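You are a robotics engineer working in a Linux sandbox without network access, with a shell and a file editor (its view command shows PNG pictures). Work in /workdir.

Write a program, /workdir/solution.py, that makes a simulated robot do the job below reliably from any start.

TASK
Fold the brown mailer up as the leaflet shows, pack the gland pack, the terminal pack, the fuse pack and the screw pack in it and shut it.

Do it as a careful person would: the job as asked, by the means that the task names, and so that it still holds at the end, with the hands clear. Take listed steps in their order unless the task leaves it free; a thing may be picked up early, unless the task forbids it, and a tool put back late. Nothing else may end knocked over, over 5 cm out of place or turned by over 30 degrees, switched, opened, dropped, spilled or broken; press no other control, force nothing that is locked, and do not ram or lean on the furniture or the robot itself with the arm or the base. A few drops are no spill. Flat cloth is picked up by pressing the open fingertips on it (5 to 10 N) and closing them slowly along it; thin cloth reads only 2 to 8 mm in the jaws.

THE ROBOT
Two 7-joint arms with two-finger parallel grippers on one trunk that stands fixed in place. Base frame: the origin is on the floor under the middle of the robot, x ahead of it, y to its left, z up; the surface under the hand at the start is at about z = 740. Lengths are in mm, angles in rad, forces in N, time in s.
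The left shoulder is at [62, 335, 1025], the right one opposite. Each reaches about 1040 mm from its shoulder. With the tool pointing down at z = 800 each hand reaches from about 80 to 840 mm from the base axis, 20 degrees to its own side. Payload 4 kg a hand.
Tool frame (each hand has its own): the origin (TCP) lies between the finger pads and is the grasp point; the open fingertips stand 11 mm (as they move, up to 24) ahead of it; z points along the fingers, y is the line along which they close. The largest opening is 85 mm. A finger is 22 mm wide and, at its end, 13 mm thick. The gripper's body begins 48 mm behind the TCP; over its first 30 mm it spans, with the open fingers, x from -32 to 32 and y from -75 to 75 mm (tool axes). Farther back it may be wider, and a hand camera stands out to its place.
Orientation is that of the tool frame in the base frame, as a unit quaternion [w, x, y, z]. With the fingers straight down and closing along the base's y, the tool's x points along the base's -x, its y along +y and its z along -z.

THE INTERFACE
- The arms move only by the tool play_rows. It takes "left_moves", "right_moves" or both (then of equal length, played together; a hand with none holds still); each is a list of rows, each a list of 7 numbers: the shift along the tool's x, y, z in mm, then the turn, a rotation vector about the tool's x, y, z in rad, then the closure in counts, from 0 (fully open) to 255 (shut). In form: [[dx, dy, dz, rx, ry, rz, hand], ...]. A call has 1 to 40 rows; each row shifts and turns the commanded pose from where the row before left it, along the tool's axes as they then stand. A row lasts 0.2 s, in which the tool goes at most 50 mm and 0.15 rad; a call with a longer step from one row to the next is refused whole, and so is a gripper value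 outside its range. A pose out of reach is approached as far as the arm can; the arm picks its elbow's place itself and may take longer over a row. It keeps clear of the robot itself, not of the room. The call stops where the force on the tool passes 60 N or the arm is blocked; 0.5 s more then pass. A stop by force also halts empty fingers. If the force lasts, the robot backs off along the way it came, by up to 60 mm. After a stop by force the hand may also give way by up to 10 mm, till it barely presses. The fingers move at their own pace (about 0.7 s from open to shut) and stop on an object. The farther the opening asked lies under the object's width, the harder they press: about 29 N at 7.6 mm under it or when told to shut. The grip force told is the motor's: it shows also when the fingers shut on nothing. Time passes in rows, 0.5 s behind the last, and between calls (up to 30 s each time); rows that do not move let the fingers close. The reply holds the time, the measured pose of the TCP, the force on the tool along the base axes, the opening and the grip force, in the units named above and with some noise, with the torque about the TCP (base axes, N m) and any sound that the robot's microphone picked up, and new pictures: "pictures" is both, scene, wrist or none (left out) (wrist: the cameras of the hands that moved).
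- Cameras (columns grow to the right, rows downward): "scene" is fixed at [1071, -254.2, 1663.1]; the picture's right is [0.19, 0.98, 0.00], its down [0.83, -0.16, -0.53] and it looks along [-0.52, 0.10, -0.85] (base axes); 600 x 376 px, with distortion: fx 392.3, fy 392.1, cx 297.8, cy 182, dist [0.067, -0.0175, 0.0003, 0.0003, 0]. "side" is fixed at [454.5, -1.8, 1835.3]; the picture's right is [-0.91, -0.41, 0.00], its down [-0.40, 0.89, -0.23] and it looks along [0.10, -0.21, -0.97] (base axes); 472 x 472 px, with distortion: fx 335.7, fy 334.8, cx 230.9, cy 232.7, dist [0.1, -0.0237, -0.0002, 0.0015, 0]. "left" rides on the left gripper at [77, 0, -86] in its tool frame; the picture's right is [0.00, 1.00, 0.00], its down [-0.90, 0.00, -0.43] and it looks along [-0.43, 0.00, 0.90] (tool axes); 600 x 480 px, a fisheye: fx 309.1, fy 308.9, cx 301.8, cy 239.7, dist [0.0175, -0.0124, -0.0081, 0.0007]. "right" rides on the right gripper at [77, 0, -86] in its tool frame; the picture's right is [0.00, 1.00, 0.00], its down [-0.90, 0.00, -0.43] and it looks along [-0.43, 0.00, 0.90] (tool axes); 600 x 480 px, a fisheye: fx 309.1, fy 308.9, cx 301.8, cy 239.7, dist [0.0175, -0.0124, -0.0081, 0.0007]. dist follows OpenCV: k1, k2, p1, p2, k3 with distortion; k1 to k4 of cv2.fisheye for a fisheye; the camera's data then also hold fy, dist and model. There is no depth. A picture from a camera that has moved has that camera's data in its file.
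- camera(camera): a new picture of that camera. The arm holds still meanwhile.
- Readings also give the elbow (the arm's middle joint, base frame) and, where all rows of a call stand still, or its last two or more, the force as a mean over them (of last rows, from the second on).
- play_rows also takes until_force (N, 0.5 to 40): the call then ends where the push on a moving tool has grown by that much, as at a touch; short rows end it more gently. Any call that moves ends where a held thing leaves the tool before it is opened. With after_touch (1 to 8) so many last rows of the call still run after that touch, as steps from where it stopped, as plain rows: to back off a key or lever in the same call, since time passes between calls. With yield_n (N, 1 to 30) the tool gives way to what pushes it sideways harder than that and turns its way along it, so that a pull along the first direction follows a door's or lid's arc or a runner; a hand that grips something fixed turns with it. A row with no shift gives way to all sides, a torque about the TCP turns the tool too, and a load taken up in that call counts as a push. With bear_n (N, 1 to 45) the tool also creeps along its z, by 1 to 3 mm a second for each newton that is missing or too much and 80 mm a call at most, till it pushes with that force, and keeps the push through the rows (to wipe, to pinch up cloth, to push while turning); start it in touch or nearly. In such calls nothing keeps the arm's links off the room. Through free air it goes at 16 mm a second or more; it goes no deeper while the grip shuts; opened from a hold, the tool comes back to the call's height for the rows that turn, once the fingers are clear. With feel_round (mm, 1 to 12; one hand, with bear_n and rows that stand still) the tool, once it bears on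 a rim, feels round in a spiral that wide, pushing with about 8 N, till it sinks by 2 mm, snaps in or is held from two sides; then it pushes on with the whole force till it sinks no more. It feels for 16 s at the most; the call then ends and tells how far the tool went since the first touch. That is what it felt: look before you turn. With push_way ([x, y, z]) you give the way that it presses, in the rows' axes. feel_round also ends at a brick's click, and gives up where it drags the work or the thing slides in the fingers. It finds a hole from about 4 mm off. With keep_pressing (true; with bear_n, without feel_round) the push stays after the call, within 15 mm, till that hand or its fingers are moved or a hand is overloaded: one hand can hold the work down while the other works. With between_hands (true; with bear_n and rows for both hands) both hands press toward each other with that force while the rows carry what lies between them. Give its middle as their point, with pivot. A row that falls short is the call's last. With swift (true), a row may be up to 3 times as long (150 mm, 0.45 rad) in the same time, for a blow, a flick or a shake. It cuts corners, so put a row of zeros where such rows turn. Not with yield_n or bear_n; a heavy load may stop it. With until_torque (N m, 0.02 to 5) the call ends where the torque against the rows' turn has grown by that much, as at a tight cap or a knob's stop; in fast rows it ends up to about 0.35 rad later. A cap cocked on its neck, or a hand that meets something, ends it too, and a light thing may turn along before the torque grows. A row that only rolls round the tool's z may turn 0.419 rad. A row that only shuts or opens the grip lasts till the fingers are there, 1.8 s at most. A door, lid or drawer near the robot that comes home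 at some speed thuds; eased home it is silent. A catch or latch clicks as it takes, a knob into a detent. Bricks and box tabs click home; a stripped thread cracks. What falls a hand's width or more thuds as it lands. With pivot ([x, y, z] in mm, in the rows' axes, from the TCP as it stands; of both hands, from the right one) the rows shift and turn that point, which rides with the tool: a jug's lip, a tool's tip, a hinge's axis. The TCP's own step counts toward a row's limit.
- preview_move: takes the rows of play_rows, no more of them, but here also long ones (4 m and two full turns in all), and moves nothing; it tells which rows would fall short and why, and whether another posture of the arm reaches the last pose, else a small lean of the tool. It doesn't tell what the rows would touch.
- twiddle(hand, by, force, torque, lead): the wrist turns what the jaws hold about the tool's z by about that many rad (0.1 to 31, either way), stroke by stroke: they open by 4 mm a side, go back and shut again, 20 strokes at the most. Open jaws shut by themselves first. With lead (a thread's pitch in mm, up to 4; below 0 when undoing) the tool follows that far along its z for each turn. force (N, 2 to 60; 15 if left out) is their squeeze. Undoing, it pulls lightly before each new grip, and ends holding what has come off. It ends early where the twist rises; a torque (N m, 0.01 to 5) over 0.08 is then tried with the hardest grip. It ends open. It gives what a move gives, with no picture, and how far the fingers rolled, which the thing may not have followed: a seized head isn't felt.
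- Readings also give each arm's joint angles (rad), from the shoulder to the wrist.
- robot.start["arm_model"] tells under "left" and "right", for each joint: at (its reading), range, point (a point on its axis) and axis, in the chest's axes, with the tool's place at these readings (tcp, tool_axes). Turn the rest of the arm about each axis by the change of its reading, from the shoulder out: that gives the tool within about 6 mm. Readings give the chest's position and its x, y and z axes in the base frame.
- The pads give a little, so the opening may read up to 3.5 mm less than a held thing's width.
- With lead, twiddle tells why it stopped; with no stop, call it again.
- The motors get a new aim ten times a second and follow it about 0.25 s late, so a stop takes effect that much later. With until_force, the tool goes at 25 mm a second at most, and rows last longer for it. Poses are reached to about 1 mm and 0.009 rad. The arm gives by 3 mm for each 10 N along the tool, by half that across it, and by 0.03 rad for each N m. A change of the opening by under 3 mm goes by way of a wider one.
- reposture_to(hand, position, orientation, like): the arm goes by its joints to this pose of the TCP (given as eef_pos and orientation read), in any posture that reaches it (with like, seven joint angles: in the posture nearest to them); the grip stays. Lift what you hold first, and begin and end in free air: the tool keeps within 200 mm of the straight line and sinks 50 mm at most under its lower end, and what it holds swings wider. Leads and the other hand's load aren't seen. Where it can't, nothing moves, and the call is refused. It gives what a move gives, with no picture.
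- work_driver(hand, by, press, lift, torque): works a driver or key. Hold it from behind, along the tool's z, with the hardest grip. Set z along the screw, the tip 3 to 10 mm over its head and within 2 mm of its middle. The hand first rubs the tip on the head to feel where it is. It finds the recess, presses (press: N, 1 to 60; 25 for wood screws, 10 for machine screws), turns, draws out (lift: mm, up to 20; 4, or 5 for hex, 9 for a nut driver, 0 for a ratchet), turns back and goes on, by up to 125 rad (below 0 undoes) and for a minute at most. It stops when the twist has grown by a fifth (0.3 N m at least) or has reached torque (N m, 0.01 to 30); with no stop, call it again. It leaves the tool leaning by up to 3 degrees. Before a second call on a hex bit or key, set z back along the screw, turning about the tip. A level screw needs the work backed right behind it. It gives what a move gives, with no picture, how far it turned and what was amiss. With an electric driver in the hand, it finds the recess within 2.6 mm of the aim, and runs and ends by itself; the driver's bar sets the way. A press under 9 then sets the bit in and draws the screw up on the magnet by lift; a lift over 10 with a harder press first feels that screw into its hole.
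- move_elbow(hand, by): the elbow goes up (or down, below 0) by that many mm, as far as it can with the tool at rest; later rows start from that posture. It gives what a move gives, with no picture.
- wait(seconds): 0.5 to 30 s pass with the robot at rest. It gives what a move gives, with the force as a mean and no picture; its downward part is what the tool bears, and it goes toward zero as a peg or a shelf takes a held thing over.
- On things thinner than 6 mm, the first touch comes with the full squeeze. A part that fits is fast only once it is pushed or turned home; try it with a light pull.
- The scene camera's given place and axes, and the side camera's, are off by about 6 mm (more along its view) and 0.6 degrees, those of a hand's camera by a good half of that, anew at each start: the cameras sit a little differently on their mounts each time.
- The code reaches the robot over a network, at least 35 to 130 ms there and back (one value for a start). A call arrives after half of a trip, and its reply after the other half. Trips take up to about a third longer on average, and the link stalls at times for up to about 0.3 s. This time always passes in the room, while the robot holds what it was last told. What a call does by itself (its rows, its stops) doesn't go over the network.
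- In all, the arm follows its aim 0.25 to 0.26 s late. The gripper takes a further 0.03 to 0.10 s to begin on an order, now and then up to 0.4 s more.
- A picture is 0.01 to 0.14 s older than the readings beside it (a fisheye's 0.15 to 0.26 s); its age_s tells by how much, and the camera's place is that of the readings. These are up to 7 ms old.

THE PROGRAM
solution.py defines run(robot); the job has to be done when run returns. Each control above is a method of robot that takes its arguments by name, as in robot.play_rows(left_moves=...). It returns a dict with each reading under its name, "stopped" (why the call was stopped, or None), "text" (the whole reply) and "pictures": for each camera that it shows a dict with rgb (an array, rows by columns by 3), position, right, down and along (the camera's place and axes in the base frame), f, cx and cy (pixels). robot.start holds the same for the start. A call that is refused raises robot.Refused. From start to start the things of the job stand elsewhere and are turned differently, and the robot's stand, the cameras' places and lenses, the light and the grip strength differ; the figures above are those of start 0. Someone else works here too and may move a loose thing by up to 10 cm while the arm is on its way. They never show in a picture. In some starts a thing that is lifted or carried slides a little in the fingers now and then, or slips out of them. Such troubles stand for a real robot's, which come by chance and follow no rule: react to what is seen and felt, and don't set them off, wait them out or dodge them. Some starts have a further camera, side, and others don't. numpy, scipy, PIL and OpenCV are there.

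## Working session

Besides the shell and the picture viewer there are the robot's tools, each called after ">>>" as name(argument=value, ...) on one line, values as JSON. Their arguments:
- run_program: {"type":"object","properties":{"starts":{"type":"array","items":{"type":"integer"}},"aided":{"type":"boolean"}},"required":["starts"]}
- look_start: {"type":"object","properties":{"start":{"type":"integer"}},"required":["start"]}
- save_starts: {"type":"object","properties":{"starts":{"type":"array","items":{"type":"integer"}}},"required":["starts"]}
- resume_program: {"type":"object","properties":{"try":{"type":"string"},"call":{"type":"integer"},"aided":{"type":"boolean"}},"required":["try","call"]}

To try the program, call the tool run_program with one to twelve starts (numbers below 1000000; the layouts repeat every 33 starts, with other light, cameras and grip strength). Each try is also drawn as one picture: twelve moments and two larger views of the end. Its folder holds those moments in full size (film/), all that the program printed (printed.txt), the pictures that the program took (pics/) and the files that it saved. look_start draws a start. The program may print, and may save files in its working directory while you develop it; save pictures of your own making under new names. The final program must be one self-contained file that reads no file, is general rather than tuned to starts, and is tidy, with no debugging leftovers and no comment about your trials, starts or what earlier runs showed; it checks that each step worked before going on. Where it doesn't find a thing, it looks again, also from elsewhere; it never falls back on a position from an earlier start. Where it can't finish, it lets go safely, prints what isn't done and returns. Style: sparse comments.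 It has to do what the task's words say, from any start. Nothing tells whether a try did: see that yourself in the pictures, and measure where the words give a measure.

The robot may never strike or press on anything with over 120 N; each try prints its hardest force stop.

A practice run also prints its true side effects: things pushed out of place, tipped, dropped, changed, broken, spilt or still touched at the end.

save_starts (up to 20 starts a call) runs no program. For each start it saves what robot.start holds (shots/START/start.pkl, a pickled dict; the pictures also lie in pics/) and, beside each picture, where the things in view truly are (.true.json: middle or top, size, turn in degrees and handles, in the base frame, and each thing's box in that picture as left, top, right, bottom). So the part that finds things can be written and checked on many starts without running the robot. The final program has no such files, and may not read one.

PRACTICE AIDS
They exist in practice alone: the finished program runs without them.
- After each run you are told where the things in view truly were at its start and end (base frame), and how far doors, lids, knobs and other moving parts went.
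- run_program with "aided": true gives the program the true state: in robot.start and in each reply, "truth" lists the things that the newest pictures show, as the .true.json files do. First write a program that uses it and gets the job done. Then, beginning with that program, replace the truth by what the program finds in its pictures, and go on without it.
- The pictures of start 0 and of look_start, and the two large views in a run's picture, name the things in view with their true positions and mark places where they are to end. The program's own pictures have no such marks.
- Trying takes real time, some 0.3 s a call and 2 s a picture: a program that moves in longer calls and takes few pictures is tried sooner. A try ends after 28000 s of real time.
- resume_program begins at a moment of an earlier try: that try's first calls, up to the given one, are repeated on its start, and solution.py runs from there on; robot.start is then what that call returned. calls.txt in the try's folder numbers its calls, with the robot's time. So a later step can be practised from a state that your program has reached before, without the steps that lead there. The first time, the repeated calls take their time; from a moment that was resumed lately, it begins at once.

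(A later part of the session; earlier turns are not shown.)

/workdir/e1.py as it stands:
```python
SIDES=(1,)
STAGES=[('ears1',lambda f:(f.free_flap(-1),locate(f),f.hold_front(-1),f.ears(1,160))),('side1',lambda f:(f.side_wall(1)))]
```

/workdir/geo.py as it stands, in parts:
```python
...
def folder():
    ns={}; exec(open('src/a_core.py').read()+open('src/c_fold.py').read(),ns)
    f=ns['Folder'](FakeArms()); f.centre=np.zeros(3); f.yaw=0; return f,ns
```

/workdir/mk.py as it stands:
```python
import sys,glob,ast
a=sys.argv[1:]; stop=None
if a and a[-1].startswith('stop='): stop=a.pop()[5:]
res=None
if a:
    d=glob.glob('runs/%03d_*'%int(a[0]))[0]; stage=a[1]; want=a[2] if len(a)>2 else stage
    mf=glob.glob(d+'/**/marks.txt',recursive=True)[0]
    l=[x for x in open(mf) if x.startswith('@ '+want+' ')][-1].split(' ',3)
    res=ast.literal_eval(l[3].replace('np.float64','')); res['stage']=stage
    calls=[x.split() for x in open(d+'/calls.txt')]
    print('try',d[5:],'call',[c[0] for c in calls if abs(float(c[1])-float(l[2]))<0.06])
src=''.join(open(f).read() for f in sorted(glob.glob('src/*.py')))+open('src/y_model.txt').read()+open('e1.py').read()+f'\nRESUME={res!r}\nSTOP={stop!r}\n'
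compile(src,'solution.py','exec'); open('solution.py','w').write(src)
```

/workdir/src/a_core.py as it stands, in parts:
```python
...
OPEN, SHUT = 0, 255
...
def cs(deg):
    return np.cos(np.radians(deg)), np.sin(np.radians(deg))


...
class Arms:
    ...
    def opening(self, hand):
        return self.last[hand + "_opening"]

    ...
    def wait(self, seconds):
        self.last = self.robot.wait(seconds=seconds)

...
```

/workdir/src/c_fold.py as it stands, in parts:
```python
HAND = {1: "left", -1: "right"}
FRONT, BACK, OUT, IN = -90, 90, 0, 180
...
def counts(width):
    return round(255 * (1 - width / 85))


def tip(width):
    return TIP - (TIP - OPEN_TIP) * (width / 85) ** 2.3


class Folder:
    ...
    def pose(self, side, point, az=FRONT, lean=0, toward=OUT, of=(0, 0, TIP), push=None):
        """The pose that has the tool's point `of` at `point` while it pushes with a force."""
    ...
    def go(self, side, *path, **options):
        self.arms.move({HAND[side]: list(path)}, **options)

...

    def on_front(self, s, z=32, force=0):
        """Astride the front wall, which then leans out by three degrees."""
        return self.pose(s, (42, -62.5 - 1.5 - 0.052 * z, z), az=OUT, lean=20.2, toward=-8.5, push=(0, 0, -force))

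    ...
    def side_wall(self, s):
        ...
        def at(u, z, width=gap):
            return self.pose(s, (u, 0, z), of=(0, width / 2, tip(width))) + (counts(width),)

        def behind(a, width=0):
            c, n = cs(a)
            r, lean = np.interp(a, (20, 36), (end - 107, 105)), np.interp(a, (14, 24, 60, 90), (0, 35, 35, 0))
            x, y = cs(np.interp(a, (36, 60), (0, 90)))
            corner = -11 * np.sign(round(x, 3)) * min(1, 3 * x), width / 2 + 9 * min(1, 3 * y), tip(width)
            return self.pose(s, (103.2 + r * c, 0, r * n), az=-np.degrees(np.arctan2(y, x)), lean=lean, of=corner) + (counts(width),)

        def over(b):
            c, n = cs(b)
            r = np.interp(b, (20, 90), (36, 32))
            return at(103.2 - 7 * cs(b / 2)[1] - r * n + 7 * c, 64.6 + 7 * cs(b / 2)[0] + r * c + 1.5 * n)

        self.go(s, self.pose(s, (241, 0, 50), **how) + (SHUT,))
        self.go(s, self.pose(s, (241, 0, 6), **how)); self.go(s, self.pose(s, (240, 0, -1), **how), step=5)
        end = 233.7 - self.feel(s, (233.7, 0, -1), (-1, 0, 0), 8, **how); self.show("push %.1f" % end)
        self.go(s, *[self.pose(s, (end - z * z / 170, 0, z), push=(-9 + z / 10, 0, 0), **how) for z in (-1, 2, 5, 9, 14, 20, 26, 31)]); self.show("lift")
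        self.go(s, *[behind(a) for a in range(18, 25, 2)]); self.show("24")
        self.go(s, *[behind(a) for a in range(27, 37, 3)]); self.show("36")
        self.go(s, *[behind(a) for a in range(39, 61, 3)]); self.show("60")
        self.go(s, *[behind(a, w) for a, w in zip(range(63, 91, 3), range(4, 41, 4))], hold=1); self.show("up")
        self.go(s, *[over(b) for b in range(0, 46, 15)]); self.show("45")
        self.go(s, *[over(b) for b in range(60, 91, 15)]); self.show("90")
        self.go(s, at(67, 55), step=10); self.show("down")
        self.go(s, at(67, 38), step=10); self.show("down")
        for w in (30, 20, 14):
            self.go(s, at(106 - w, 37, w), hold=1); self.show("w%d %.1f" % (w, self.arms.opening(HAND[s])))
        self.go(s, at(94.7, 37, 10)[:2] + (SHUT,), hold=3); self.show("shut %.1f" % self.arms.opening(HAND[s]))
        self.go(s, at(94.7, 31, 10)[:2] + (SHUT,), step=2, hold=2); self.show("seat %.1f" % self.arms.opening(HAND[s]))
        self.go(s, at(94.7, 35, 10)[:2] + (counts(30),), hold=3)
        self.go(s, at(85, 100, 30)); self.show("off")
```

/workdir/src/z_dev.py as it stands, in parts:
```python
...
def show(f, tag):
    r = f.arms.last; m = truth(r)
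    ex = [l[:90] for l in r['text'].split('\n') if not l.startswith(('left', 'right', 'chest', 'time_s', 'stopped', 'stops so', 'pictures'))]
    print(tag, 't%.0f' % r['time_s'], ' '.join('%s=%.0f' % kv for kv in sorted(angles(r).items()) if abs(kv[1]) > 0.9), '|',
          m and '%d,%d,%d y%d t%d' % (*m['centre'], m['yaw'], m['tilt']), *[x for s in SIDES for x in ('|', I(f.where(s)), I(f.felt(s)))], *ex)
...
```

>>> resume_program(try="027_start13", call=38, aided=true)

```text
start 13: the program ran to its end; ended at 151 s after 31 calls; force stops 0; side effects: kit box front is still touched; picture: runs/034_start13/film.png
truly, at the start (base frame, mm): brown mailer middle [675.0, 100.0, 741.0], turned 97.0 degrees; gland pack middle [732.0, 377.0, 751.0], turned -51.0 degrees; brown mailer inside top [671.0, 100.0, 743.0], turned 97.0 degrees; terminal pack middle [564.0, -339.0, 750.0], turned 5.0 degrees; fuse pack middle [528.0, 341.0, 749.0], turned -80.0 degrees; screw pack middle [600.0, -181.0, 749.0], turned -57.0 degrees; brown mailer right inner wall middle [650.0, 303.0, 741.0], turned to 0.0 degrees (shut 90.0, open 0.0); brown mailer right back ear middle [566.0, 216.0, 741.0], turned to 0.0 degrees (shut 90.0, open 0.0); brown mailer left lid wing middle [501.0, -38.0, 741.0], turned to 0.0 degrees (shut 90.0, open 0.0); brown mailer right wall top middle [654.0, 269.0, 741.0], turned to 0.0 degrees (shut 90.0, open 0.0); brown mailer right lid wing middle [471.0, 191.0, 741.0], turned to 0.0 degrees (shut 90.0, open 0.0); brown mailer left back ear middle [598.0, -39.0, 741.0], turned to 0.0 degrees (shut 90.0, open 0.0); brown mailer right outer wall middle [658.0, 234.0, 741.0], turned to 0.0 degrees (shut 90.0, open 0.0); brown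 mailer left inner wall middle [701.0, -102.0, 741.0], turned to 0.0 degrees (shut 90.0, open 0.0); brown mailer left wall top middle [697.0, -68.0, 741.0], turned to 0.0 degrees (shut 90.0, open 0.0); brown mailer left outer wall middle [692.0, -34.0, 741.0], turned to 0.0 degrees (shut 90.0, open 0.0)
truly, at the end (base frame, mm): brown mailer middle [511.0, 4.0, 742.0], turned 89.0 degrees; gland pack middle [732.0, 377.0, 751.0], turned -51.0 degrees; brown mailer inside top [507.0, 4.0, 743.0], turned 89.0 degrees; terminal pack middle [564.0, -339.0, 750.0], turned 5.0 degrees; fuse pack middle [528.0, 341.0, 749.0], turned -80.0 degrees; screw pack middle [519.0, -251.0, 749.0], turned -4.0 degrees; brown mailer front wall middle [577.0, 4.0, 773.0], turned to 87.5 degrees (shut 90.0, open 0.0); brown mailer left front ear middle [581.0, -124.0, 771.0], turned to -12.1 degrees (shut 90.0, open 0.0); brown mailer right back ear middle [465.0, 115.0, 778.0], turned to 68.5 degrees (shut 90.0, open 0.0); brown mailer right lid wing middle [413.0, 121.0, 863.0], turned to 0.0 degrees (shut 90.0, open 0.0); brown mailer right front ear middle [549.0, 107.0, 773.0], turned to 84.3 degrees (shut 90.0, open 0.0); brown mailer left outer wall middle [510.0, -131.0, 742.0], turned to 0.1 degrees (shut 90.0, open 0.0); brown mailer right outer wall middle [513.0, 139.0, 742.0], turned to 0.3 degrees (shut 90.0, open 0.0); brown mailer right wall top middle [513.0, 174.0, 743.0], turned to 23.2 degrees (shut 90.0, open 0.0); brown mailer lid middle [412.0, 5.0, 862.0], turned to 2.3 degrees (shut 90.0, open 0.0); brown mailer right inner wall middle [513.0, 204.0, 759.0], turned to 4.7 degrees (shut 90.0, open 0.0)
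truly, parts that move: brown mailer right inner wall turns from 90 (shut) to 0 (open) degrees: 0 at the start, 0 to 19 on the way, 4.7 at the end; brown mailer right back ear turns from 90 (shut) to 0 (open) degrees: 0 at the start, -10.3 to 154.3 on the way, 68.5 at the end; brown mailer left lid wing turns from 90 (shut) to 0 (open) degrees: 0 at the start, 0 to 0 on the way, 0 at the end; brown mailer right wall top turns from 90 (shut) to 0 (open) degrees: 0 at the start, 0 to 50.5 on the way, 23.2 at the end; brown mailer right lid wing turns from 90 (shut) to 0 (open) degrees: 0 at the start, 0 to 0 on the way, 0 at the end; brown mailer left back ear turns from 90 (shut) to 0 (open) degrees: 0 at the start, -10.3 to 0 on the way, -10.3 at the end; brown mailer right outer wall turns from 90 (shut) to 0 (open) degrees: 0 at the start, 0 to 6.3 on the way, 0.3 at the end; brown mailer left inner wall turns from 90 (shut) to 0 (open) degrees: 0 at the start, 0 to 0.4 on the way, 0.3 at the end
-- ears1
pinch t94 B=83 F=87 L=3 lBE=-10 lFE=-12 | 510,4,742 y89 t0 | (208.6 178.2 216.4) (0.2 0.1 0.5)
back ear t103 B=83 F=88 lFE=-12 rBE=50 rFE=-12 | 511,4,742 y90 t0 | (139.0 39.1 16.6) (1.5 -0.4 -0.6)
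back ear t106 B=79 F=88 L=3 lFE=-12 rBE=154 rFE=-12 | 510,3,741 y90 t0 | (61.9 35.9 18.2) (-0.2 -0.9 1.1)
front ear t117 B=72 F=87 lFE=-12 rBE=74 rFE=159 | 510,3,742 y90 t0 | (62.9 -32.6 24.4) (0.1 -0.4 0.9)
ears t120 F=87 lFE=-12 rBE=74 rFE=84 | 511,4,742 y90 t0 | (169.2 -15.9 78.0) (-0.4 1.0 0.1)
-- side1
push 234.0 t126 B=72 F=87 lFE=-12 rBE=74 rFE=84 | 511,4,742 y90 t0 | (245.0 0.5 -0.1) (5.4 -0.9 4.6)
lift t128 B=72 F=87 lFE=-12 rBE=74 rFE=84 rIW=7 rOW=6 rWT=7 | 510,3,742 y90 t0 | (240.0 3.1 29.1) (4.4 0.6 0.2)
24 t130 B=72 F=87 lFE=-12 rBE=74 rFE=84 rIW=16 rOW=6 rWT=20 | 510,2,742 y90 t0 | (225.5 1.9 43.4) (5.3 1.4 1.2)
36 t131 F=87 lFE=-12 rBE=74 rFE=84 rIW=19 rWT=50 | 510,2,741 y90 t0 | (199.5 1.3 57.3) (3.8 1.5 4.8)
60 t135 F=87 lFE=-12 rBE=74 rFE=84 rIW=5 rWT=23 | 510,3,742 y90 t0 | (164.6 3.4 85.0) (0.2 0.4 -0.5)
up t138 F=87 lFE=-12 rBE=74 rFE=84 rIW=5 rWT=23 | 511,3,742 y90 t0 | (133.1 3.0 102.5) (-0.8 0.4 -0.3)
45 t139 F=87 L=2 lFE=-12 rBE=74 rFE=84 rIW=5 rWT=23 | 511,3,742 y90 t0 | (100.9 3.7 94.5) (0.7 0.4 -0.6)
90 t140 B=72 F=87 L=2 lFE=-12 rBE=74 rFE=84 rWT=23 | 511,3,742 y90 t0 | (85.4 4.6 68.1) (-0.6 -0.0 0.0)
down t141 B=72 F=87 lFE=-12 rBE=74 rFE=84 rIW=5 rWT=23 | 511,4,742 y90 t0 | (86.8 3.3 51.9) (-0.2 0.2 0.0)
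down t142 B=72 F=87 lFE=-12 rBE=74 rFE=84 rIW=5 rWT=23 | 511,4,742 y89 t0 | (87.5 3.2 36.1) (0.9 0.4 -0.6)
w30 30.4 t143 B=72 F=88 lFE=-12 rBE=74 rFE=85 rIW=5 rWT=23 | 511,4,742 y90 t0 | (91.5 2.6 35.7) (-0.9 0.5 -0.6)
w20 20.5 t144 B=72 F=88 lFE=-12 rBE=74 rFE=85 rIW=5 rWT=23 | 511,4,742 y89 t0 | (96.8 2.7 35.9) (0.5 0.3 0.3)
w14 14.4 t145 B=72 F=88 lFE=-12 rBE=74 rFE=86 rIW=5 rWT=23 | 511,4,742 y89 t0 | (99.3 2.8 36.0) (0.7 0.1 -0.1)
shut 3.1 t147 B=72 F=87 lFE=-12 rBE=74 rFE=91 rIW=5 rWT=23 | 511,4,742 y89 t0 | (99.6 2.7 35.9) (-0.3 0.6 -0.0)
seat 3.1 t148 B=72 F=88 lFE=-12 rBE=74 rFE=91 rIW=5 rWT=23 | 512,4,742 y89 t0 | (99.4 2.4 35.3) (0.6 1.4 7.6)
off t150 F=88 L=2 lFE=-12 rBE=68 rFE=84 rIW=5 rWT=23 | 511,4,742 y89 t0 | (101.5 4.3 99.4) (-0.7 0.1 0.5)
```

```bash
cd /workdir && cut -c1-210 runs/034_start13/printed.txt | head -7
```

```text
-- ears1
pinch t94 B=83 F=87 L=3 lBE=-10 lFE=-12 | 510,4,742 y89 t0 | (208.6 178.2 216.4) (0.2 0.1 0.5)
back ear t103 B=83 F=88 lFE=-12 rBE=50 rFE=-12 | 511,4,742 y90 t0 | (139.0 39.1 16.6) (1.5 -0.4 -0.6)
back ear t106 B=79 F=88 L=3 lFE=-12 rBE=154 rFE=-12 | 510,3,741 y90 t0 | (61.9 35.9 18.2) (-0.2 -0.9 1.1)
front ear t117 B=72 F=87 lFE=-12 rBE=74 rFE=159 | 510,3,742 y90 t0 | (62.9 -32.6 24.4) (0.1 -0.4 0.9)
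ears t120 F=87 lFE=-12 rBE=74 rFE=84 | 511,4,742 y90 t0 | (169.2 -15.9 78.0) (-0.4 1.0 0.1)
-- side1
```

```bash
cd /workdir; python3 - <<'E'
s=open('src/c_fold.py').read()
a=s.index("        def behind(a, width=0):"); b=s.index("        def over(b):")
s=s[:a]+'''        def behind(a):
            c, n = cs(a)
            az, width = np.interp(a, (40, 70), (OUT, FRONT)), np.interp(a, (70, 100), (0, gap))
            off = np.abs(cs(az)) @ (11, 9) + width / 2
            return self.pose(s, (103.2 + 92 * c + off, 0, 92 * n), az=az, of=(0, 0, tip(width))) + (counts(width),)

'''+s[b:]
a=s.index("        self.go(s, *[behind(a) for a in range(18"); b=s.index("        self.go(s, at(67, 55)")
s=s[:a]+'''        self.go(s, *[self.pose(s, (u, 0, z), **how) for u, z in ((218, 34), (211, 36), (204, 37), (196, 38), (188, 38))]); self.show("slid")
        self.go(s, *[behind(a) for a in range(28, 41, 4)]); self.show("40")
        self.go(s, *[behind(a) for a in range(44, 73, 4)]); self.show("72")
        self.go(s, *[behind(a) for a in range(76, 105, 4)]); self.show("104")
        self.go(s, *[over(b) for b in range(60, 91, 15)]); self.show("90")
'''+s[b:]
open('src/c_fold.py','w').write(s)
E
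python3 mk.py 34 side1
```

```text
try 034_start13 call ['49']
```

>>> resume_program(try="034_start13", call=49, aided=true)

```text
start 13: the program ran to its end; ended at 148 s after 19 calls; force stops 0; side effects: kit box front is still touched; kit box right inner is still touched; picture: runs/035_start13/film.png
truly, at the start (base frame, mm): brown mailer middle [675.0, 100.0, 741.0], turned 97.0 degrees; gland pack middle [732.0, 377.0, 751.0], turned -51.0 degrees; brown mailer inside top [671.0, 100.0, 743.0], turned 97.0 degrees; terminal pack middle [564.0, -339.0, 750.0], turned 5.0 degrees; fuse pack middle [528.0, 341.0, 749.0], turned -80.0 degrees; screw pack middle [600.0, -181.0, 749.0], turned -57.0 degrees; brown mailer right inner wall middle [650.0, 303.0, 741.0], turned to 0.0 degrees (shut 90.0, open 0.0); brown mailer right back ear middle [566.0, 216.0, 741.0], turned to 0.0 degrees (shut 90.0, open 0.0); brown mailer left lid wing middle [501.0, -38.0, 741.0], turned to 0.0 degrees (shut 90.0, open 0.0); brown mailer right wall top middle [654.0, 269.0, 741.0], turned to 0.0 degrees (shut 90.0, open 0.0); brown mailer right lid wing middle [471.0, 191.0, 741.0], turned to 0.0 degrees (shut 90.0, open 0.0); brown mailer left back ear middle [598.0, -39.0, 741.0], turned to 0.0 degrees (shut 90.0, open 0.0); brown mailer right outer wall middle [658.0, 234.0, 741.0], turned to 0.0 degrees (shut 90.0, open 0.0); brown mailer left inner wall middle [701.0, -102.0, 741.0], turned to 0.0 degrees (shut 90.0, open 0.0); brown mailer left wall top middle [697.0, -68.0, 741.0], turned to 0.0 degrees (shut 90.0, open 0.0); brown mailer left outer wall middle [692.0, -34.0, 741.0], turned to 0.0 degrees (shut 90.0, open 0.0)
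truly, at the end (base frame, mm): brown mailer middle [510.0, 5.0, 742.0], turned 89.0 degrees; gland pack middle [732.0, 377.0, 751.0], turned -51.0 degrees; brown mailer inside top [506.0, 5.0, 743.0], turned 89.0 degrees; terminal pack middle [564.0, -339.0, 750.0], turned 5.0 degrees; fuse pack middle [528.0, 341.0, 749.0], turned -80.0 degrees; screw pack middle [520.0, -257.0, 749.0], turned -4.0 degrees; brown mailer right inner wall middle [512.0, 131.0, 822.0], turned to 68.5 degrees (shut 90.0, open 0.0); brown mailer front wall middle [576.0, 4.0, 773.0], turned to 87.1 degrees (shut 90.0, open 0.0); brown mailer left front ear middle [580.0, -124.0, 771.0], turned to -12.1 degrees (shut 90.0, open 0.0); brown mailer right wall top middle [512.0, 148.0, 794.0], turned to 6.2 degrees (shut 90.0, open 0.0); brown mailer right lid wing middle [418.0, 121.0, 865.0], turned to 0.0 degrees (shut 90.0, open 0.0); brown mailer right back ear middle [467.0, 109.0, 778.0], turned to 82.0 degrees (shut 90.0, open 0.0); brown mailer right front ear middle [548.0, 107.0, 773.0], turned to 85.0 degrees (shut 90.0, open 0.0); brown mailer right outer wall middle [511.0, 127.0, 767.0], turned to 52.4 degrees (shut 90.0, open 0.0); brown mailer left outer wall middle [509.0, -130.0, 742.0], turned to 0.1 degrees (shut 90.0, open 0.0); brown mailer lid middle [417.0, 6.0, 864.0], turned to 1.9 degrees (shut 90.0, open 0.0)
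truly, parts that move: brown mailer right inner wall turns from 90 (shut) to 0 (open) degrees: 0 at the start, 0 to 113.8 on the way, 68.5 at the end; brown mailer right back ear turns from 90 (shut) to 0 (open) degrees: 0 at the start, -10.3 to 154.5 on the way, 82 at the end; brown mailer left lid wing turns from 90 (shut) to 0 (open) degrees: 0 at the start, 0 to 0 on the way, 0 at the end; brown mailer right wall top turns from 90 (shut) to 0 (open) degrees: 0 at the start, 0 to 19.5 on the way, 6.2 at the end; brown mailer right lid wing turns from 90 (shut) to 0 (open) degrees: 0 at the start, 0 to 0 on the way, 0 at the end; brown mailer left back ear turns from 90 (shut) to 0 (open) degrees: 0 at the start, -10.3 to 0 on the way, -10.3 at the end; brown mailer right outer wall turns from 90 (shut) to 0 (open) degrees: 0 at the start, 0 to 90.1 on the way, 52.4 at the end; brown mailer left inner wall turns from 90 (shut) to 0 (open) degrees: 0 at the start, 0 to 0.4 on the way, 0.3 at the end
-- side1
push 233.8 t124 B=72 F=87 lFE=-12 rBE=73 rFE=81 | 510,4,741 y90 t0 | (244.8 0.5 -0.2) (6.0 0.3 6.5)
lift t126 B=72 F=87 lFE=-12 rBE=73 rFE=81 rIW=7 rOW=6 rWT=8 | 510,3,741 y90 t0 | (239.8 2.7 28.6) (6.3 1.7 1.0)
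slid t128 F=88 lFE=-12 rBE=73 rFE=81 rIW=54 rWT=16 | 511,-1,741 y90 t0 | (201.1 1.9 37.2) (1.3 0.0 0.4)
40 t129 F=88 lFE=-12 rBE=73 rFE=81 rIW=52 rOW=16 rWT=15 | 512,0,742 y90 t0 | (185.5 1.9 57.6) (0.3 0.7 0.0)
72 t133 F=87 lFE=-12 rBE=73 rFE=83 rIW=62 rOW=41 rWT=15 | 510,0,741 y91 t0 | (142.4 2.7 87.9) (0.9 -1.4 -0.2)
104 t136 F=87 lFE=-12 rBE=83 rFE=88 rIW=65 rOW=72 rWT=15 | 510,1,741 y90 t0 | (110.9 2.5 87.5) (1.5 0.8 0.7)
90 t137 B=72 F=87 lFE=-12 rBE=89 rFE=89 rIW=79 rOW=88 rWT=15 | 510,1,741 y90 t0 | (86.8 2.6 69.6) (0.3 -0.9 2.7)
down t138 B=72 F=87 lFE=-12 rBE=91 rFE=90 rIW=100 rOW=90 rWT=15 | 510,1,741 y90 t0 | (86.6 2.9 54.7) (0.3 -0.7 4.4)
down t139 B=73 F=87 lFE=-12 rBE=89 rFE=90 rIW=105 rOW=90 rWT=14 | 510,1,741 y90 t0 | (81.0 2.8 48.0) (-4.2 4.5 21.2)
w30 33.9 t140 B=73 F=88 lFE=-12 rBE=90 rFE=90 rIW=107 rOW=90 rWT=15 | 510,1,741 y90 t0 | (85.2 2.7 51.3) (-1.8 5.2 26.9)
w20 33.3 t141 B=73 F=87 lFE=-12 rBE=90 rFE=90 rIW=110 rOW=90 rWT=13 | 510,2,741 y90 t0 | (86.2 2.2 51.2) (-7.5 4.5 26.0)
w14 31.6 t142 B=74 F=87 lFE=-12 rBE=90 rFE=90 rIW=111 rOW=90 rWT=12 | 510,3,741 y89 t0 | (88.4 1.4 51.3) (-10.1 3.0 23.0)
shut 30.4 t143 B=74 F=87 lFE=-12 rBE=90 rFE=90 rIW=113 rOW=90 rWT=12 | 510,4,741 y89 t0 | (89.4 1.2 51.5) (-9.4 3.4 24.7)
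seat 29.0 t145 B=75 F=87 lFE=-12 rBE=90 rFE=90 rIW=114 rOW=90 rWT=14 | 510,4,741 y89 t0 | (90.0 1.1 50.3) (-7.9 5.6 32.9)
off t148 F=87 L=2 lFE=-12 rBE=82 rFE=85 rIW=68 rOW=52 rWT=6 | 510,5,742 y89 t0 | (99.0 0.7 100.2) (-0.7 0.3 0.1)
```

```bash
cd /workdir; python3 - <<'E'
s=open('src/c_fold.py').read()
s=s.replace('''    def on_front(self''','''    def true_back(self, s):
        """Pushes the back wall upright by the lid's wing."""
        def at(u, v, z):
            return self.pose(s, (u, v, z), az=OUT, lean=45)

        self.go(s, at(190, 20, 110), at(190, 128, 135), at(136, 128, 135))
        self.go(s, at(136, 68, 135), step=12, hold=3); self.show("nudge")
        self.go(s, at(136, 100, 135), at(200, 100, 135), step=20); self.show("nudged")

    def on_front(self''')
s=s.replace("(103.2 + 92 * c + off, 0, 92 * n)","(103.2 + 92 * c + off, np.interp(a, (28, 40, 80, 100), (0, -8, -8, 0)), 92 * n)")
open('src/c_fold.py','w').write(s)
E
cat > e1.py <<'E'
SIDES=(1,)
STAGES=[('side1',lambda f:(f.true_back(1),f.side_wall(1)))]
E
python3 mk.py 34 side1
```

```text
try 034_start13 call ['49']
```

>>> resume_program(try="034_start13", call=49, aided=true)

```text
start 13: the program ran to its end; ended at 158 s after 22 calls; force stops 0; side effects: kit box front is still touched; picture: runs/036_start13/film.png
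truly, at the start (base frame, mm): brown mailer middle [675.0, 100.0, 741.0], turned 97.0 degrees; gland pack middle [732.0, 377.0, 751.0], turned -51.0 degrees; brown mailer inside top [671.0, 100.0, 743.0], turned 97.0 degrees; terminal pack middle [564.0, -339.0, 750.0], turned 5.0 degrees; fuse pack middle [528.0, 341.0, 749.0], turned -80.0 degrees; screw pack middle [600.0, -181.0, 749.0], turned -57.0 degrees; brown mailer right inner wall middle [650.0, 303.0, 741.0], turned to 0.0 degrees (shut 90.0, open 0.0); brown mailer right back ear middle [566.0, 216.0, 741.0], turned to 0.0 degrees (shut 90.0, open 0.0); brown mailer left lid wing middle [501.0, -38.0, 741.0], turned to 0.0 degrees (shut 90.0, open 0.0); brown mailer right wall top middle [654.0, 269.0, 741.0], turned to 0.0 degrees (shut 90.0, open 0.0); brown mailer right lid wing middle [471.0, 191.0, 741.0], turned to 0.0 degrees (shut 90.0, open 0.0); brown mailer left back ear middle [598.0, -39.0, 741.0], turned to 0.0 degrees (shut 90.0, open 0.0); brown mailer right outer wall middle [658.0, 234.0, 741.0], turned to 0.0 degrees (shut 90.0, open 0.0); brown mailer left inner wall middle [701.0, -102.0, 741.0], turned to 0.0 degrees (shut 90.0, open 0.0); brown mailer left wall top middle [697.0, -68.0, 741.0], turned to 0.0 degrees (shut 90.0, open 0.0); brown mailer left outer wall middle [692.0, -34.0, 741.0], turned to 0.0 degrees (shut 90.0, open 0.0)
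truly, at the end (base frame, mm): brown mailer middle [510.0, 6.0, 742.0], turned 89.0 degrees; gland pack middle [732.0, 377.0, 751.0], turned -51.0 degrees; brown mailer inside top [506.0, 6.0, 743.0], turned 89.0 degrees; terminal pack middle [564.0, -339.0, 750.0], turned 5.0 degrees; fuse pack middle [528.0, 341.0, 749.0], turned -80.0 degrees; screw pack middle [520.0, -259.0, 749.0], turned -4.0 degrees; brown mailer right inner wall middle [511.0, 127.0, 816.0], turned to 71.6 degrees (shut 90.0, open 0.0); brown mailer front wall middle [575.0, 5.0, 773.0], turned to 87.1 degrees (shut 90.0, open 0.0); brown mailer right lid wing middle [431.0, 122.0, 867.0], turned to 1.4 degrees (shut 90.0, open 0.0); brown mailer left front ear middle [580.0, -123.0, 771.0], turned to -12.0 degrees (shut 90.0, open 0.0); brown mailer right wall top middle [512.0, 150.0, 793.0], turned to 19.8 degrees (shut 90.0, open 0.0); brown mailer right back ear middle [471.0, 110.0, 776.0], turned to 82.1 degrees (shut 90.0, open 0.0); brown mailer right front ear middle [548.0, 108.0, 773.0], turned to 84.7 degrees (shut 90.0, open 0.0); brown mailer right outer wall middle [511.0, 129.0, 766.0], turned to 50.3 degrees (shut 90.0, open 0.0); brown mailer left outer wall middle [508.0, -129.0, 742.0], turned to 0.1 degrees (shut 90.0, open 0.0); brown mailer lid middle [429.0, 6.0, 866.0], turned to 2.0 degrees (shut 90.0, open 0.0)
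truly, parts that move: brown mailer right inner wall turns from 90 (shut) to 0 (open) degrees: 0 at the start, 0 to 125.1 on the way, 71.6 at the end; brown mailer right back ear turns from 90 (shut) to 0 (open) degrees: 0 at the start, 0 to 91 on the way, 82.1 at the end; brown mailer left lid wing turns from 90 (shut) to 0 (open) degrees: 0 at the start, 0 to 0 on the way, 0 at the end; brown mailer right wall top turns from 90 (shut) to 0 (open) degrees: 0 at the start, 0 to 45.7 on the way, 19.8 at the end; brown mailer right lid wing turns from 90 (shut) to 0 (open) degrees: 0 at the start, 0 to 1.8 on the way, 1.4 at the end; brown mailer left back ear turns from 90 (shut) to 0 (open) degrees: 0 at the start, -10.2 to 0 on the way, -10.2 at the end; brown mailer right outer wall turns from 90 (shut) to 0 (open) degrees: 0 at the start, 0 to 90.4 on the way, 50.3 at the end; brown mailer left inner wall turns from 90 (shut) to 0 (open) degrees: 0 at the start, 0 to 0 on the way, 0 at the end
-- side1
nudge t126 B=92 F=87 L=2 lBE=-10 lFE=-12 rBE=73 rLW=2 | 511,4,742 y90 t0 | (139.0 70.2 133.7) (0.0 0.2 0.0)
nudged t128 B=85 F=87 L=2 lBE=-10 lFE=-12 rFE=81 rLW=2 | 511,4,742 y90 t0 | (202.1 103.6 133.1) (0.2 -0.1 -0.4)
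push 233.7 t133 B=85 F=87 lFE=-12 rBE=73 rFE=81 | 511,4,742 y90 t0 | (244.7 1.5 -0.1) (6.6 -0.1 7.4)
lift t135 B=85 F=87 lFE=-12 rBE=73 rFE=81 rIW=7 rOW=6 rWT=7 | 510,3,742 y90 t0 | (239.5 3.2 29.7) (4.5 1.3 1.2)
slid t137 B=84 F=88 lFE=-12 rBE=73 rFE=81 rIW=54 rLW=1 rOW=2 rWT=16 | 511,0,741 y90 t0 | (200.7 1.6 36.7) (2.1 -0.2 1.0)
40 t138 B=84 F=88 lFE=-12 rBE=73 rFE=81 rIW=52 rLW=1 rOW=17 rWT=16 | 512,1,742 y90 t0 | (184.9 -5.3 58.7) (2.0 0.4 -0.6)
72 t142 F=87 lFE=-12 rBE=76 rFE=84 rIW=57 rLW=1 rOW=44 rWT=16 | 510,1,741 y90 t0 | (143.1 -5.6 87.9) (2.0 -0.6 1.2)
104 t144 F=87 L=2 lFE=-12 rBE=85 rFE=88 rIW=61 rLW=1 rOW=74 rWT=16 | 510,1,741 y90 t0 | (110.7 2.8 88.1) (0.6 0.7 1.8)
90 t146 B=78 F=87 lFE=-12 rBE=91 rFE=90 rIW=75 rLW=1 rOW=90 rWT=17 | 510,1,741 y90 t0 | (85.3 2.4 69.1) (-0.2 -1.8 2.9)
down t146 B=78 F=87 lFE=-12 rBE=91 rFE=90 rIW=101 rLW=1 rOW=90 rWT=17 | 510,1,741 y90 t0 | (86.6 2.7 53.6) (0.1 -0.1 2.1)
down t148 B=78 F=87 lFE=-12 rBE=90 rFE=90 rIW=120 rLW=1 rOW=90 rWT=15 | 510,1,741 y90 t0 | (86.5 2.4 38.4) (-0.7 1.0 3.0)
w30 33.0 t148 B=78 F=87 lFE=-12 rBE=90 rFE=90 rIW=121 rLW=1 rOW=90 rWT=17 | 510,4,741 y90 t0 | (88.8 1.4 38.0) (-3.8 0.5 4.5)
w20 28.4 t149 B=78 F=87 lFE=-12 rBE=90 rFE=90 rIW=121 rLW=1 rOW=90 rWT=22 | 510,6,741 y89 t0 | (93.2 1.3 38.4) (-4.5 -3.1 2.6)
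w14 24.0 t151 B=79 F=87 lFE=-12 rBE=90 rFE=90 rIW=119 rLW=1 rOW=90 rWT=30 | 510,7,741 y89 t0 | (95.3 1.3 38.6) (-4.7 -0.7 4.4)
shut 20.3 t153 B=80 F=87 lFE=-12 rBE=90 rFE=90 rIW=119 rLW=1 rOW=90 rWT=36 | 510,7,741 y89 t0 | (97.6 1.1 38.7) (-3.7 0.3 4.3)
seat 12.8 t155 B=81 F=87 lFE=-12 rBE=90 rFE=90 rIW=125 rLW=1 rOW=90 rWT=46 | 510,7,741 y89 t0 | (100.6 1.1 36.4) (0.3 0.9 11.2)
off t158 F=87 L=2 lFE=-12 rBE=82 rFE=85 rIW=72 rLW=1 rOW=50 rWT=20 | 510,6,741 y89 t0 | (102.6 3.2 99.7) (-0.0 0.7 -0.1)
```

```bash
cd /workdir && python3 - <<'E'
s=open('src/c_fold.py').read()
s=s.replace("for z in (-1, 2, 5, 9, 14, 20, 26, 31)]); self.show(\"lift\")","for z in (-1, 2, 5, 9, 14, 20, 26, 32, 38, 43, 48, 52)]); self.show(\"lift\")")
s=s.replace("((218, 34), (211, 36), (204, 37), (196, 38), (188, 38))","((208, 53), (202, 52), (196, 49), (190, 45), (185, 42))")
s=s.replace('''        self.go(s, at(94.7, 31, 10)''','''        for _ in range(3):
            self.arms.wait(2); self.show("wait %.1f" % self.arms.opening(HAND[s]))
        self.go(s, at(94.7, 31, 10)''')
open('src/c_fold.py','w').write(s)
E
python3 mk.py 34 side1
```

```text
try 034_start13 call ['49']
```

>>> resume_program(try="034_start13", call=49, aided=true)

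```text
start 13: the program ran to its end; ended at 168 s after 26 calls; force stops 0; side effects: kit box front is still touched; picture: runs/037_start13/film.png
truly, at the start (base frame, mm): brown mailer middle [675.0, 100.0, 741.0], turned 97.0 degrees; gland pack middle [732.0, 377.0, 751.0], turned -51.0 degrees; brown mailer inside top [671.0, 100.0, 743.0], turned 97.0 degrees; terminal pack middle [564.0, -339.0, 750.0], turned 5.0 degrees; fuse pack middle [528.0, 341.0, 749.0], turned -80.0 degrees; screw pack middle [600.0, -181.0, 749.0], turned -57.0 degrees; brown mailer right inner wall middle [650.0, 303.0, 741.0], turned to 0.0 degrees (shut 90.0, open 0.0); brown mailer right back ear middle [566.0, 216.0, 741.0], turned to 0.0 degrees (shut 90.0, open 0.0); brown mailer left lid wing middle [501.0, -38.0, 741.0], turned to 0.0 degrees (shut 90.0, open 0.0); brown mailer right wall top middle [654.0, 269.0, 741.0], turned to 0.0 degrees (shut 90.0, open 0.0); brown mailer right lid wing middle [471.0, 191.0, 741.0], turned to 0.0 degrees (shut 90.0, open 0.0); brown mailer left back ear middle [598.0, -39.0, 741.0], turned to 0.0 degrees (shut 90.0, open 0.0); brown mailer right outer wall middle [658.0, 234.0, 741.0], turned to 0.0 degrees (shut 90.0, open 0.0); brown mailer left inner wall middle [701.0, -102.0, 741.0], turned to 0.0 degrees (shut 90.0, open 0.0); brown mailer left wall top middle [697.0, -68.0, 741.0], turned to 0.0 degrees (shut 90.0, open 0.0); brown mailer left outer wall middle [692.0, -34.0, 741.0], turned to 0.0 degrees (shut 90.0, open 0.0)
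truly, at the end (base frame, mm): brown mailer middle [511.0, 4.0, 742.0], turned 90.0 degrees; gland pack middle [732.0, 377.0, 751.0], turned -51.0 degrees; brown mailer inside top [507.0, 4.0, 743.0], turned 90.0 degrees; terminal pack middle [564.0, -339.0, 750.0], turned 5.0 degrees; fuse pack middle [528.0, 341.0, 749.0], turned -80.0 degrees; screw pack middle [519.0, -253.0, 749.0], turned -4.0 degrees; brown mailer right inner wall middle [512.0, 121.0, 811.0], turned to 71.0 degrees (shut 90.0, open 0.0); brown mailer front wall middle [577.0, 3.0, 773.0], turned to 87.2 degrees (shut 90.0, open 0.0); brown mailer left front ear middle [581.0, -125.0, 771.0], turned to -12.0 degrees (shut 90.0, open 0.0); brown mailer right wall top middle [512.0, 148.0, 794.0], turned to 31.0 degrees (shut 90.0, open 0.0); brown mailer right lid wing middle [432.0, 120.0, 867.0], turned to 1.4 degrees (shut 90.0, open 0.0); brown mailer right back ear middle [472.0, 108.0, 776.0], turned to 82.0 degrees (shut 90.0, open 0.0); brown mailer right front ear middle [549.0, 106.0, 773.0], turned to 84.8 degrees (shut 90.0, open 0.0); brown mailer right outer wall middle [512.0, 127.0, 766.0], turned to 50.7 degrees (shut 90.0, open 0.0); brown mailer left outer wall middle [510.0, -131.0, 742.0], turned to 0.7 degrees (shut 90.0, open 0.0); brown mailer lid middle [431.0, 5.0, 866.0], turned to 1.9 degrees (shut 90.0, open 0.0)
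truly, parts that move: brown mailer right inner wall turns from 90 (shut) to 0 (open) degrees: 0 at the start, 0 to 121.5 on the way, 71 at the end; brown mailer right back ear turns from 90 (shut) to 0 (open) degrees: 0 at the start, 0 to 94.1 on the way, 82 at the end; brown mailer left lid wing turns from 90 (shut) to 0 (open) degrees: 0 at the start, 0 to 0 on the way, 0 at the end; brown mailer right wall top turns from 90 (shut) to 0 (open) degrees: 0 at the start, 0 to 64.2 on the way, 31 at the end; brown mailer right lid wing turns from 90 (shut) to 0 (open) degrees: 0 at the start, 0 to 2 on the way, 1.4 at the end; brown mailer left back ear turns from 90 (shut) to 0 (open) degrees: 0 at the start, -10.2 to 0 on the way, -10.2 at the end; brown mailer right outer wall turns from 90 (shut) to 0 (open) degrees: 0 at the start, 0 to 90.7 on the way, 50.7 at the end; brown mailer left inner wall turns from 90 (shut) to 0 (open) degrees: 0 at the start, 0 to 0 on the way, 0 at the end
-- side1
nudge t125 B=92 F=87 L=2 lBE=-10 lFE=-12 rBE=73 rLW=2 | 511,4,742 y90 t0 | (138.6 69.8 133.4) (0.0 0.2 0.1)
nudged t128 B=85 F=87 L=2 lBE=-10 lFE=-12 rFE=81 rLW=2 | 511,4,742 y90 t0 | (201.9 103.2 132.4) (0.1 -0.1 -0.4)
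push 233.9 t133 B=85 F=87 lFE=-12 rBE=73 rFE=81 | 511,4,742 y90 t0 | (244.9 1.4 -0.2) (6.2 1.5 6.2)
lift t136 B=84 F=87 lFE=-12 rBE=73 rFE=81 rIW=13 rOW=10 rWT=14 | 510,2,741 y90 t0 | (230.3 2.7 50.3) (4.6 -0.3 0.6)
slid t137 B=84 F=87 lFE=-12 rBE=73 rFE=81 rIW=28 rLW=2 rOW=3 rWT=44 | 510,2,741 y90 t0 | (196.6 1.8 41.7) (1.9 0.1 1.2)
40 t139 B=84 F=87 lFE=-12 rBE=73 rFE=81 rIW=25 rLW=2 rOW=16 rWT=42 | 510,2,742 y90 t0 | (184.8 -5.1 58.6) (1.8 0.6 0.6)
72 t143 F=87 lFE=-12 rBE=76 rFE=83 rIW=25 rLW=2 rOW=42 rWT=49 | 510,2,741 y90 t0 | (142.7 -6.1 87.8) (1.9 -1.1 0.9)
104 t145 F=87 L=2 lFE=-12 rBE=84 rFE=88 rIW=24 rLW=2 rOW=71 rWT=54 | 510,2,741 y90 t0 | (110.4 2.9 87.7) (0.1 0.5 1.8)
90 t146 F=87 L=2 lFE=-12 rBE=90 rFE=89 rIW=28 rLW=2 rOW=87 rWT=63 | 510,2,741 y90 t0 | (85.3 2.8 69.7) (-0.4 -1.5 1.9)
down t147 B=79 F=87 lFE=-12 rBE=92 rFE=89 rIW=36 rLW=2 rOW=88 rWT=64 | 510,2,741 y90 t0 | (84.4 2.8 61.7) (-0.8 4.5 15.7)
down t148 B=79 F=87 lFE=-12 rBE=94 rFE=100 rIW=83 rLW=2 rOW=91 rWT=51 | 510,1,742 y90 t0 | (95.0 1.6 47.8) (11.5 4.8 22.5)
w30 47.4 t150 B=79 F=87 lFE=-12 rBE=93 rFE=96 rIW=100 rLW=2 rOW=91 rWT=46 | 510,0,741 y90 t0 | (97.7 1.5 45.0) (12.6 3.9 18.5)
w20 47.0 t151 B=80 F=87 lFE=-12 rBE=92 rFE=95 rIW=105 rLW=2 rOW=90 rWT=45 | 510,0,741 y90 t0 | (98.5 1.3 44.3) (6.0 1.4 14.3)
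w14 45.6 t152 B=80 F=87 lFE=-12 rBE=92 rFE=92 rIW=110 rLW=2 rOW=90 rWT=44 | 510,0,741 y90 t0 | (100.0 1.4 43.1) (2.4 0.7 10.7)
shut 43.3 t156 B=82 F=87 lFE=-12 rBE=91 rFE=92 rIW=114 rLW=1 rOW=90 rWT=50 | 510,0,741 y90 t0 | (102.1 1.3 41.2) (5.9 1.2 9.5)
wait 39.4 t158 B=82 F=87 lFE=-12 rBE=90 rFE=90 rIW=122 rLW=1 rOW=90 rWT=56 | 510,0,741 y90 t0 | (105.0 1.2 39.8) (7.9 1.3 8.4)
wait 38.9 t161 B=83 F=87 lFE=-12 rBE=90 rFE=90 rIW=120 rLW=1 rOW=90 rWT=59 | 510,0,741 y90 t0 | (105.2 1.2 39.6) (9.2 1.8 7.2)
wait 38.9 t163 B=83 F=87 lFE=-12 rBE=90 rFE=90 rIW=120 rLW=1 rOW=90 rWT=60 | 511,0,741 y90 t0 | (105.3 1.2 39.5) (8.9 1.5 7.1)
seat 39.1 t165 B=83 F=87 lFE=-12 rBE=90 rFE=90 rIW=119 rLW=1 rOW=90 rWT=60 | 511,0,741 y90 t0 | (105.1 1.3 38.3) (8.9 1.7 14.7)
off t168 F=87 L=2 lFE=-12 rBE=82 rFE=85 rIW=71 rLW=1 rOW=51 rWT=31 | 511,4,742 y90 t0 | (99.9 0.4 97.8) (-0.5 0.3 -0.2)
```

```bash
cd /workdir && ls runs/037_start13/film; python3 -c "
from PIL import Image
import glob
fs=sorted(glob.glob('runs/037_start13/film/*'))[-6:]
W=Image.new('RGB',(1440,800))
for i,n in enumerate(fs):
    im=Image.open(n); print(im.size); w,h=im.size
    W.paste(im.crop((int(w*.4),int(h*.3),int(w*.72),int(h*.73))).resize((480,400),Image.LANCZOS),(480*(i%3),400*(i//3)))
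W.save('v/a.png')"
```

```text
00_116s.png
01_123s.png
02_123s.png
03_130s.png
04_137s.png
05_137s.png
06_145s.png
07_145s.png
08_156s.png
09_165s.png
10_165s.png
11_168s.png
(640, 400)
(640, 400)
(640, 400)
(640, 400)
(640, 400)
(640, 400)
```

View /workdir/v/a.png

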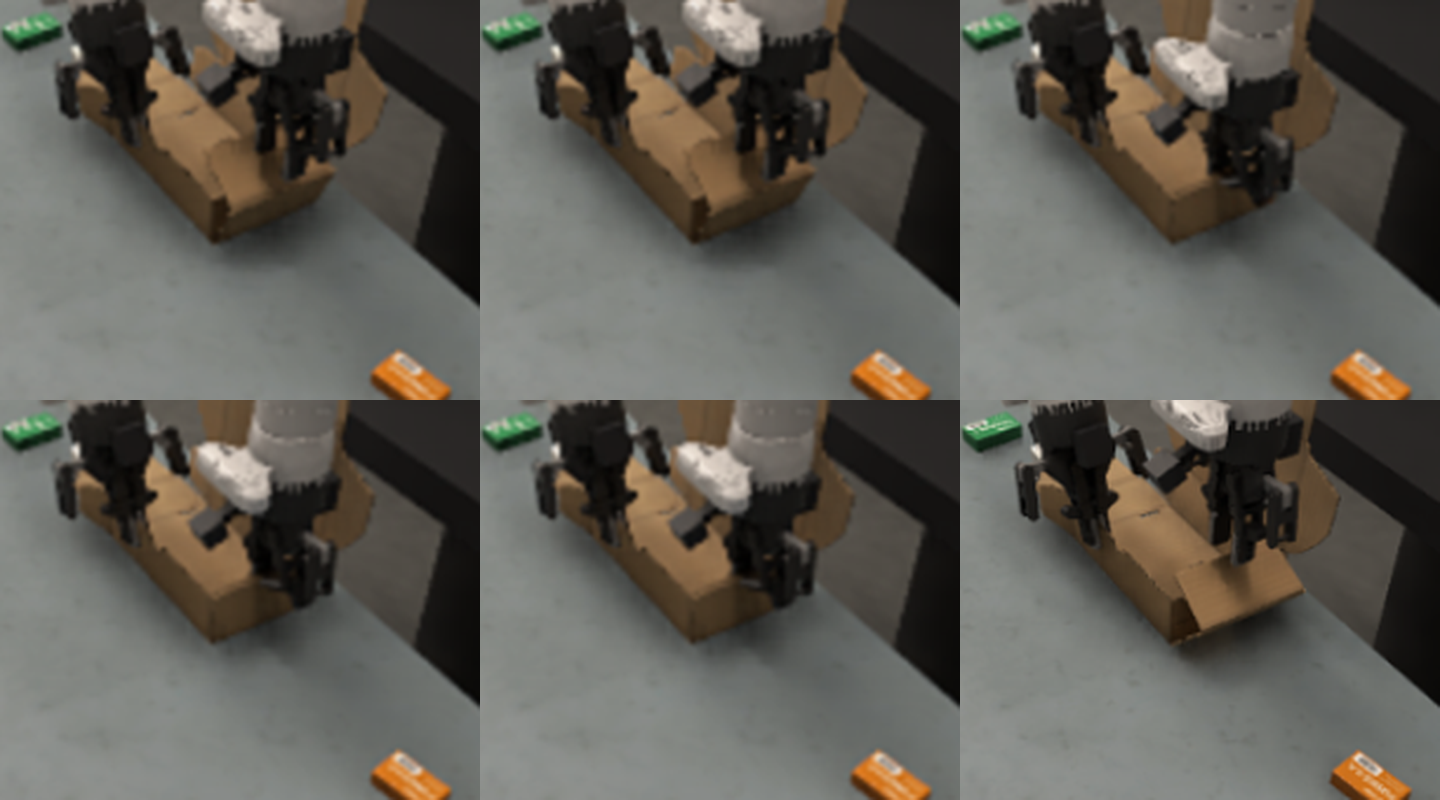

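```bash
cd /workdir && python3 - <<'E'
s=open('src/c_fold.py').read()
s=s.replace("at(67, 55), step=10)","at(67, 55), step=10, pictures='wrist')").replace("at(67, 38), step=10)","at(67, 38), step=10, pictures='wrist')").replace("(SHUT,), hold=3); self.show(\"shut","(SHUT,), hold=3, pictures='wrist'); self.show(\"shut").replace("range(60, 91, 15)]); self.show(\"90\")","range(60, 91, 15)], pictures='wrist'); self.show(\"90\")")
open('src/c_fold.py','w').write(s)
E
python3 mk.py 34 side1
```

```text
try 034_start13 call ['49']
```

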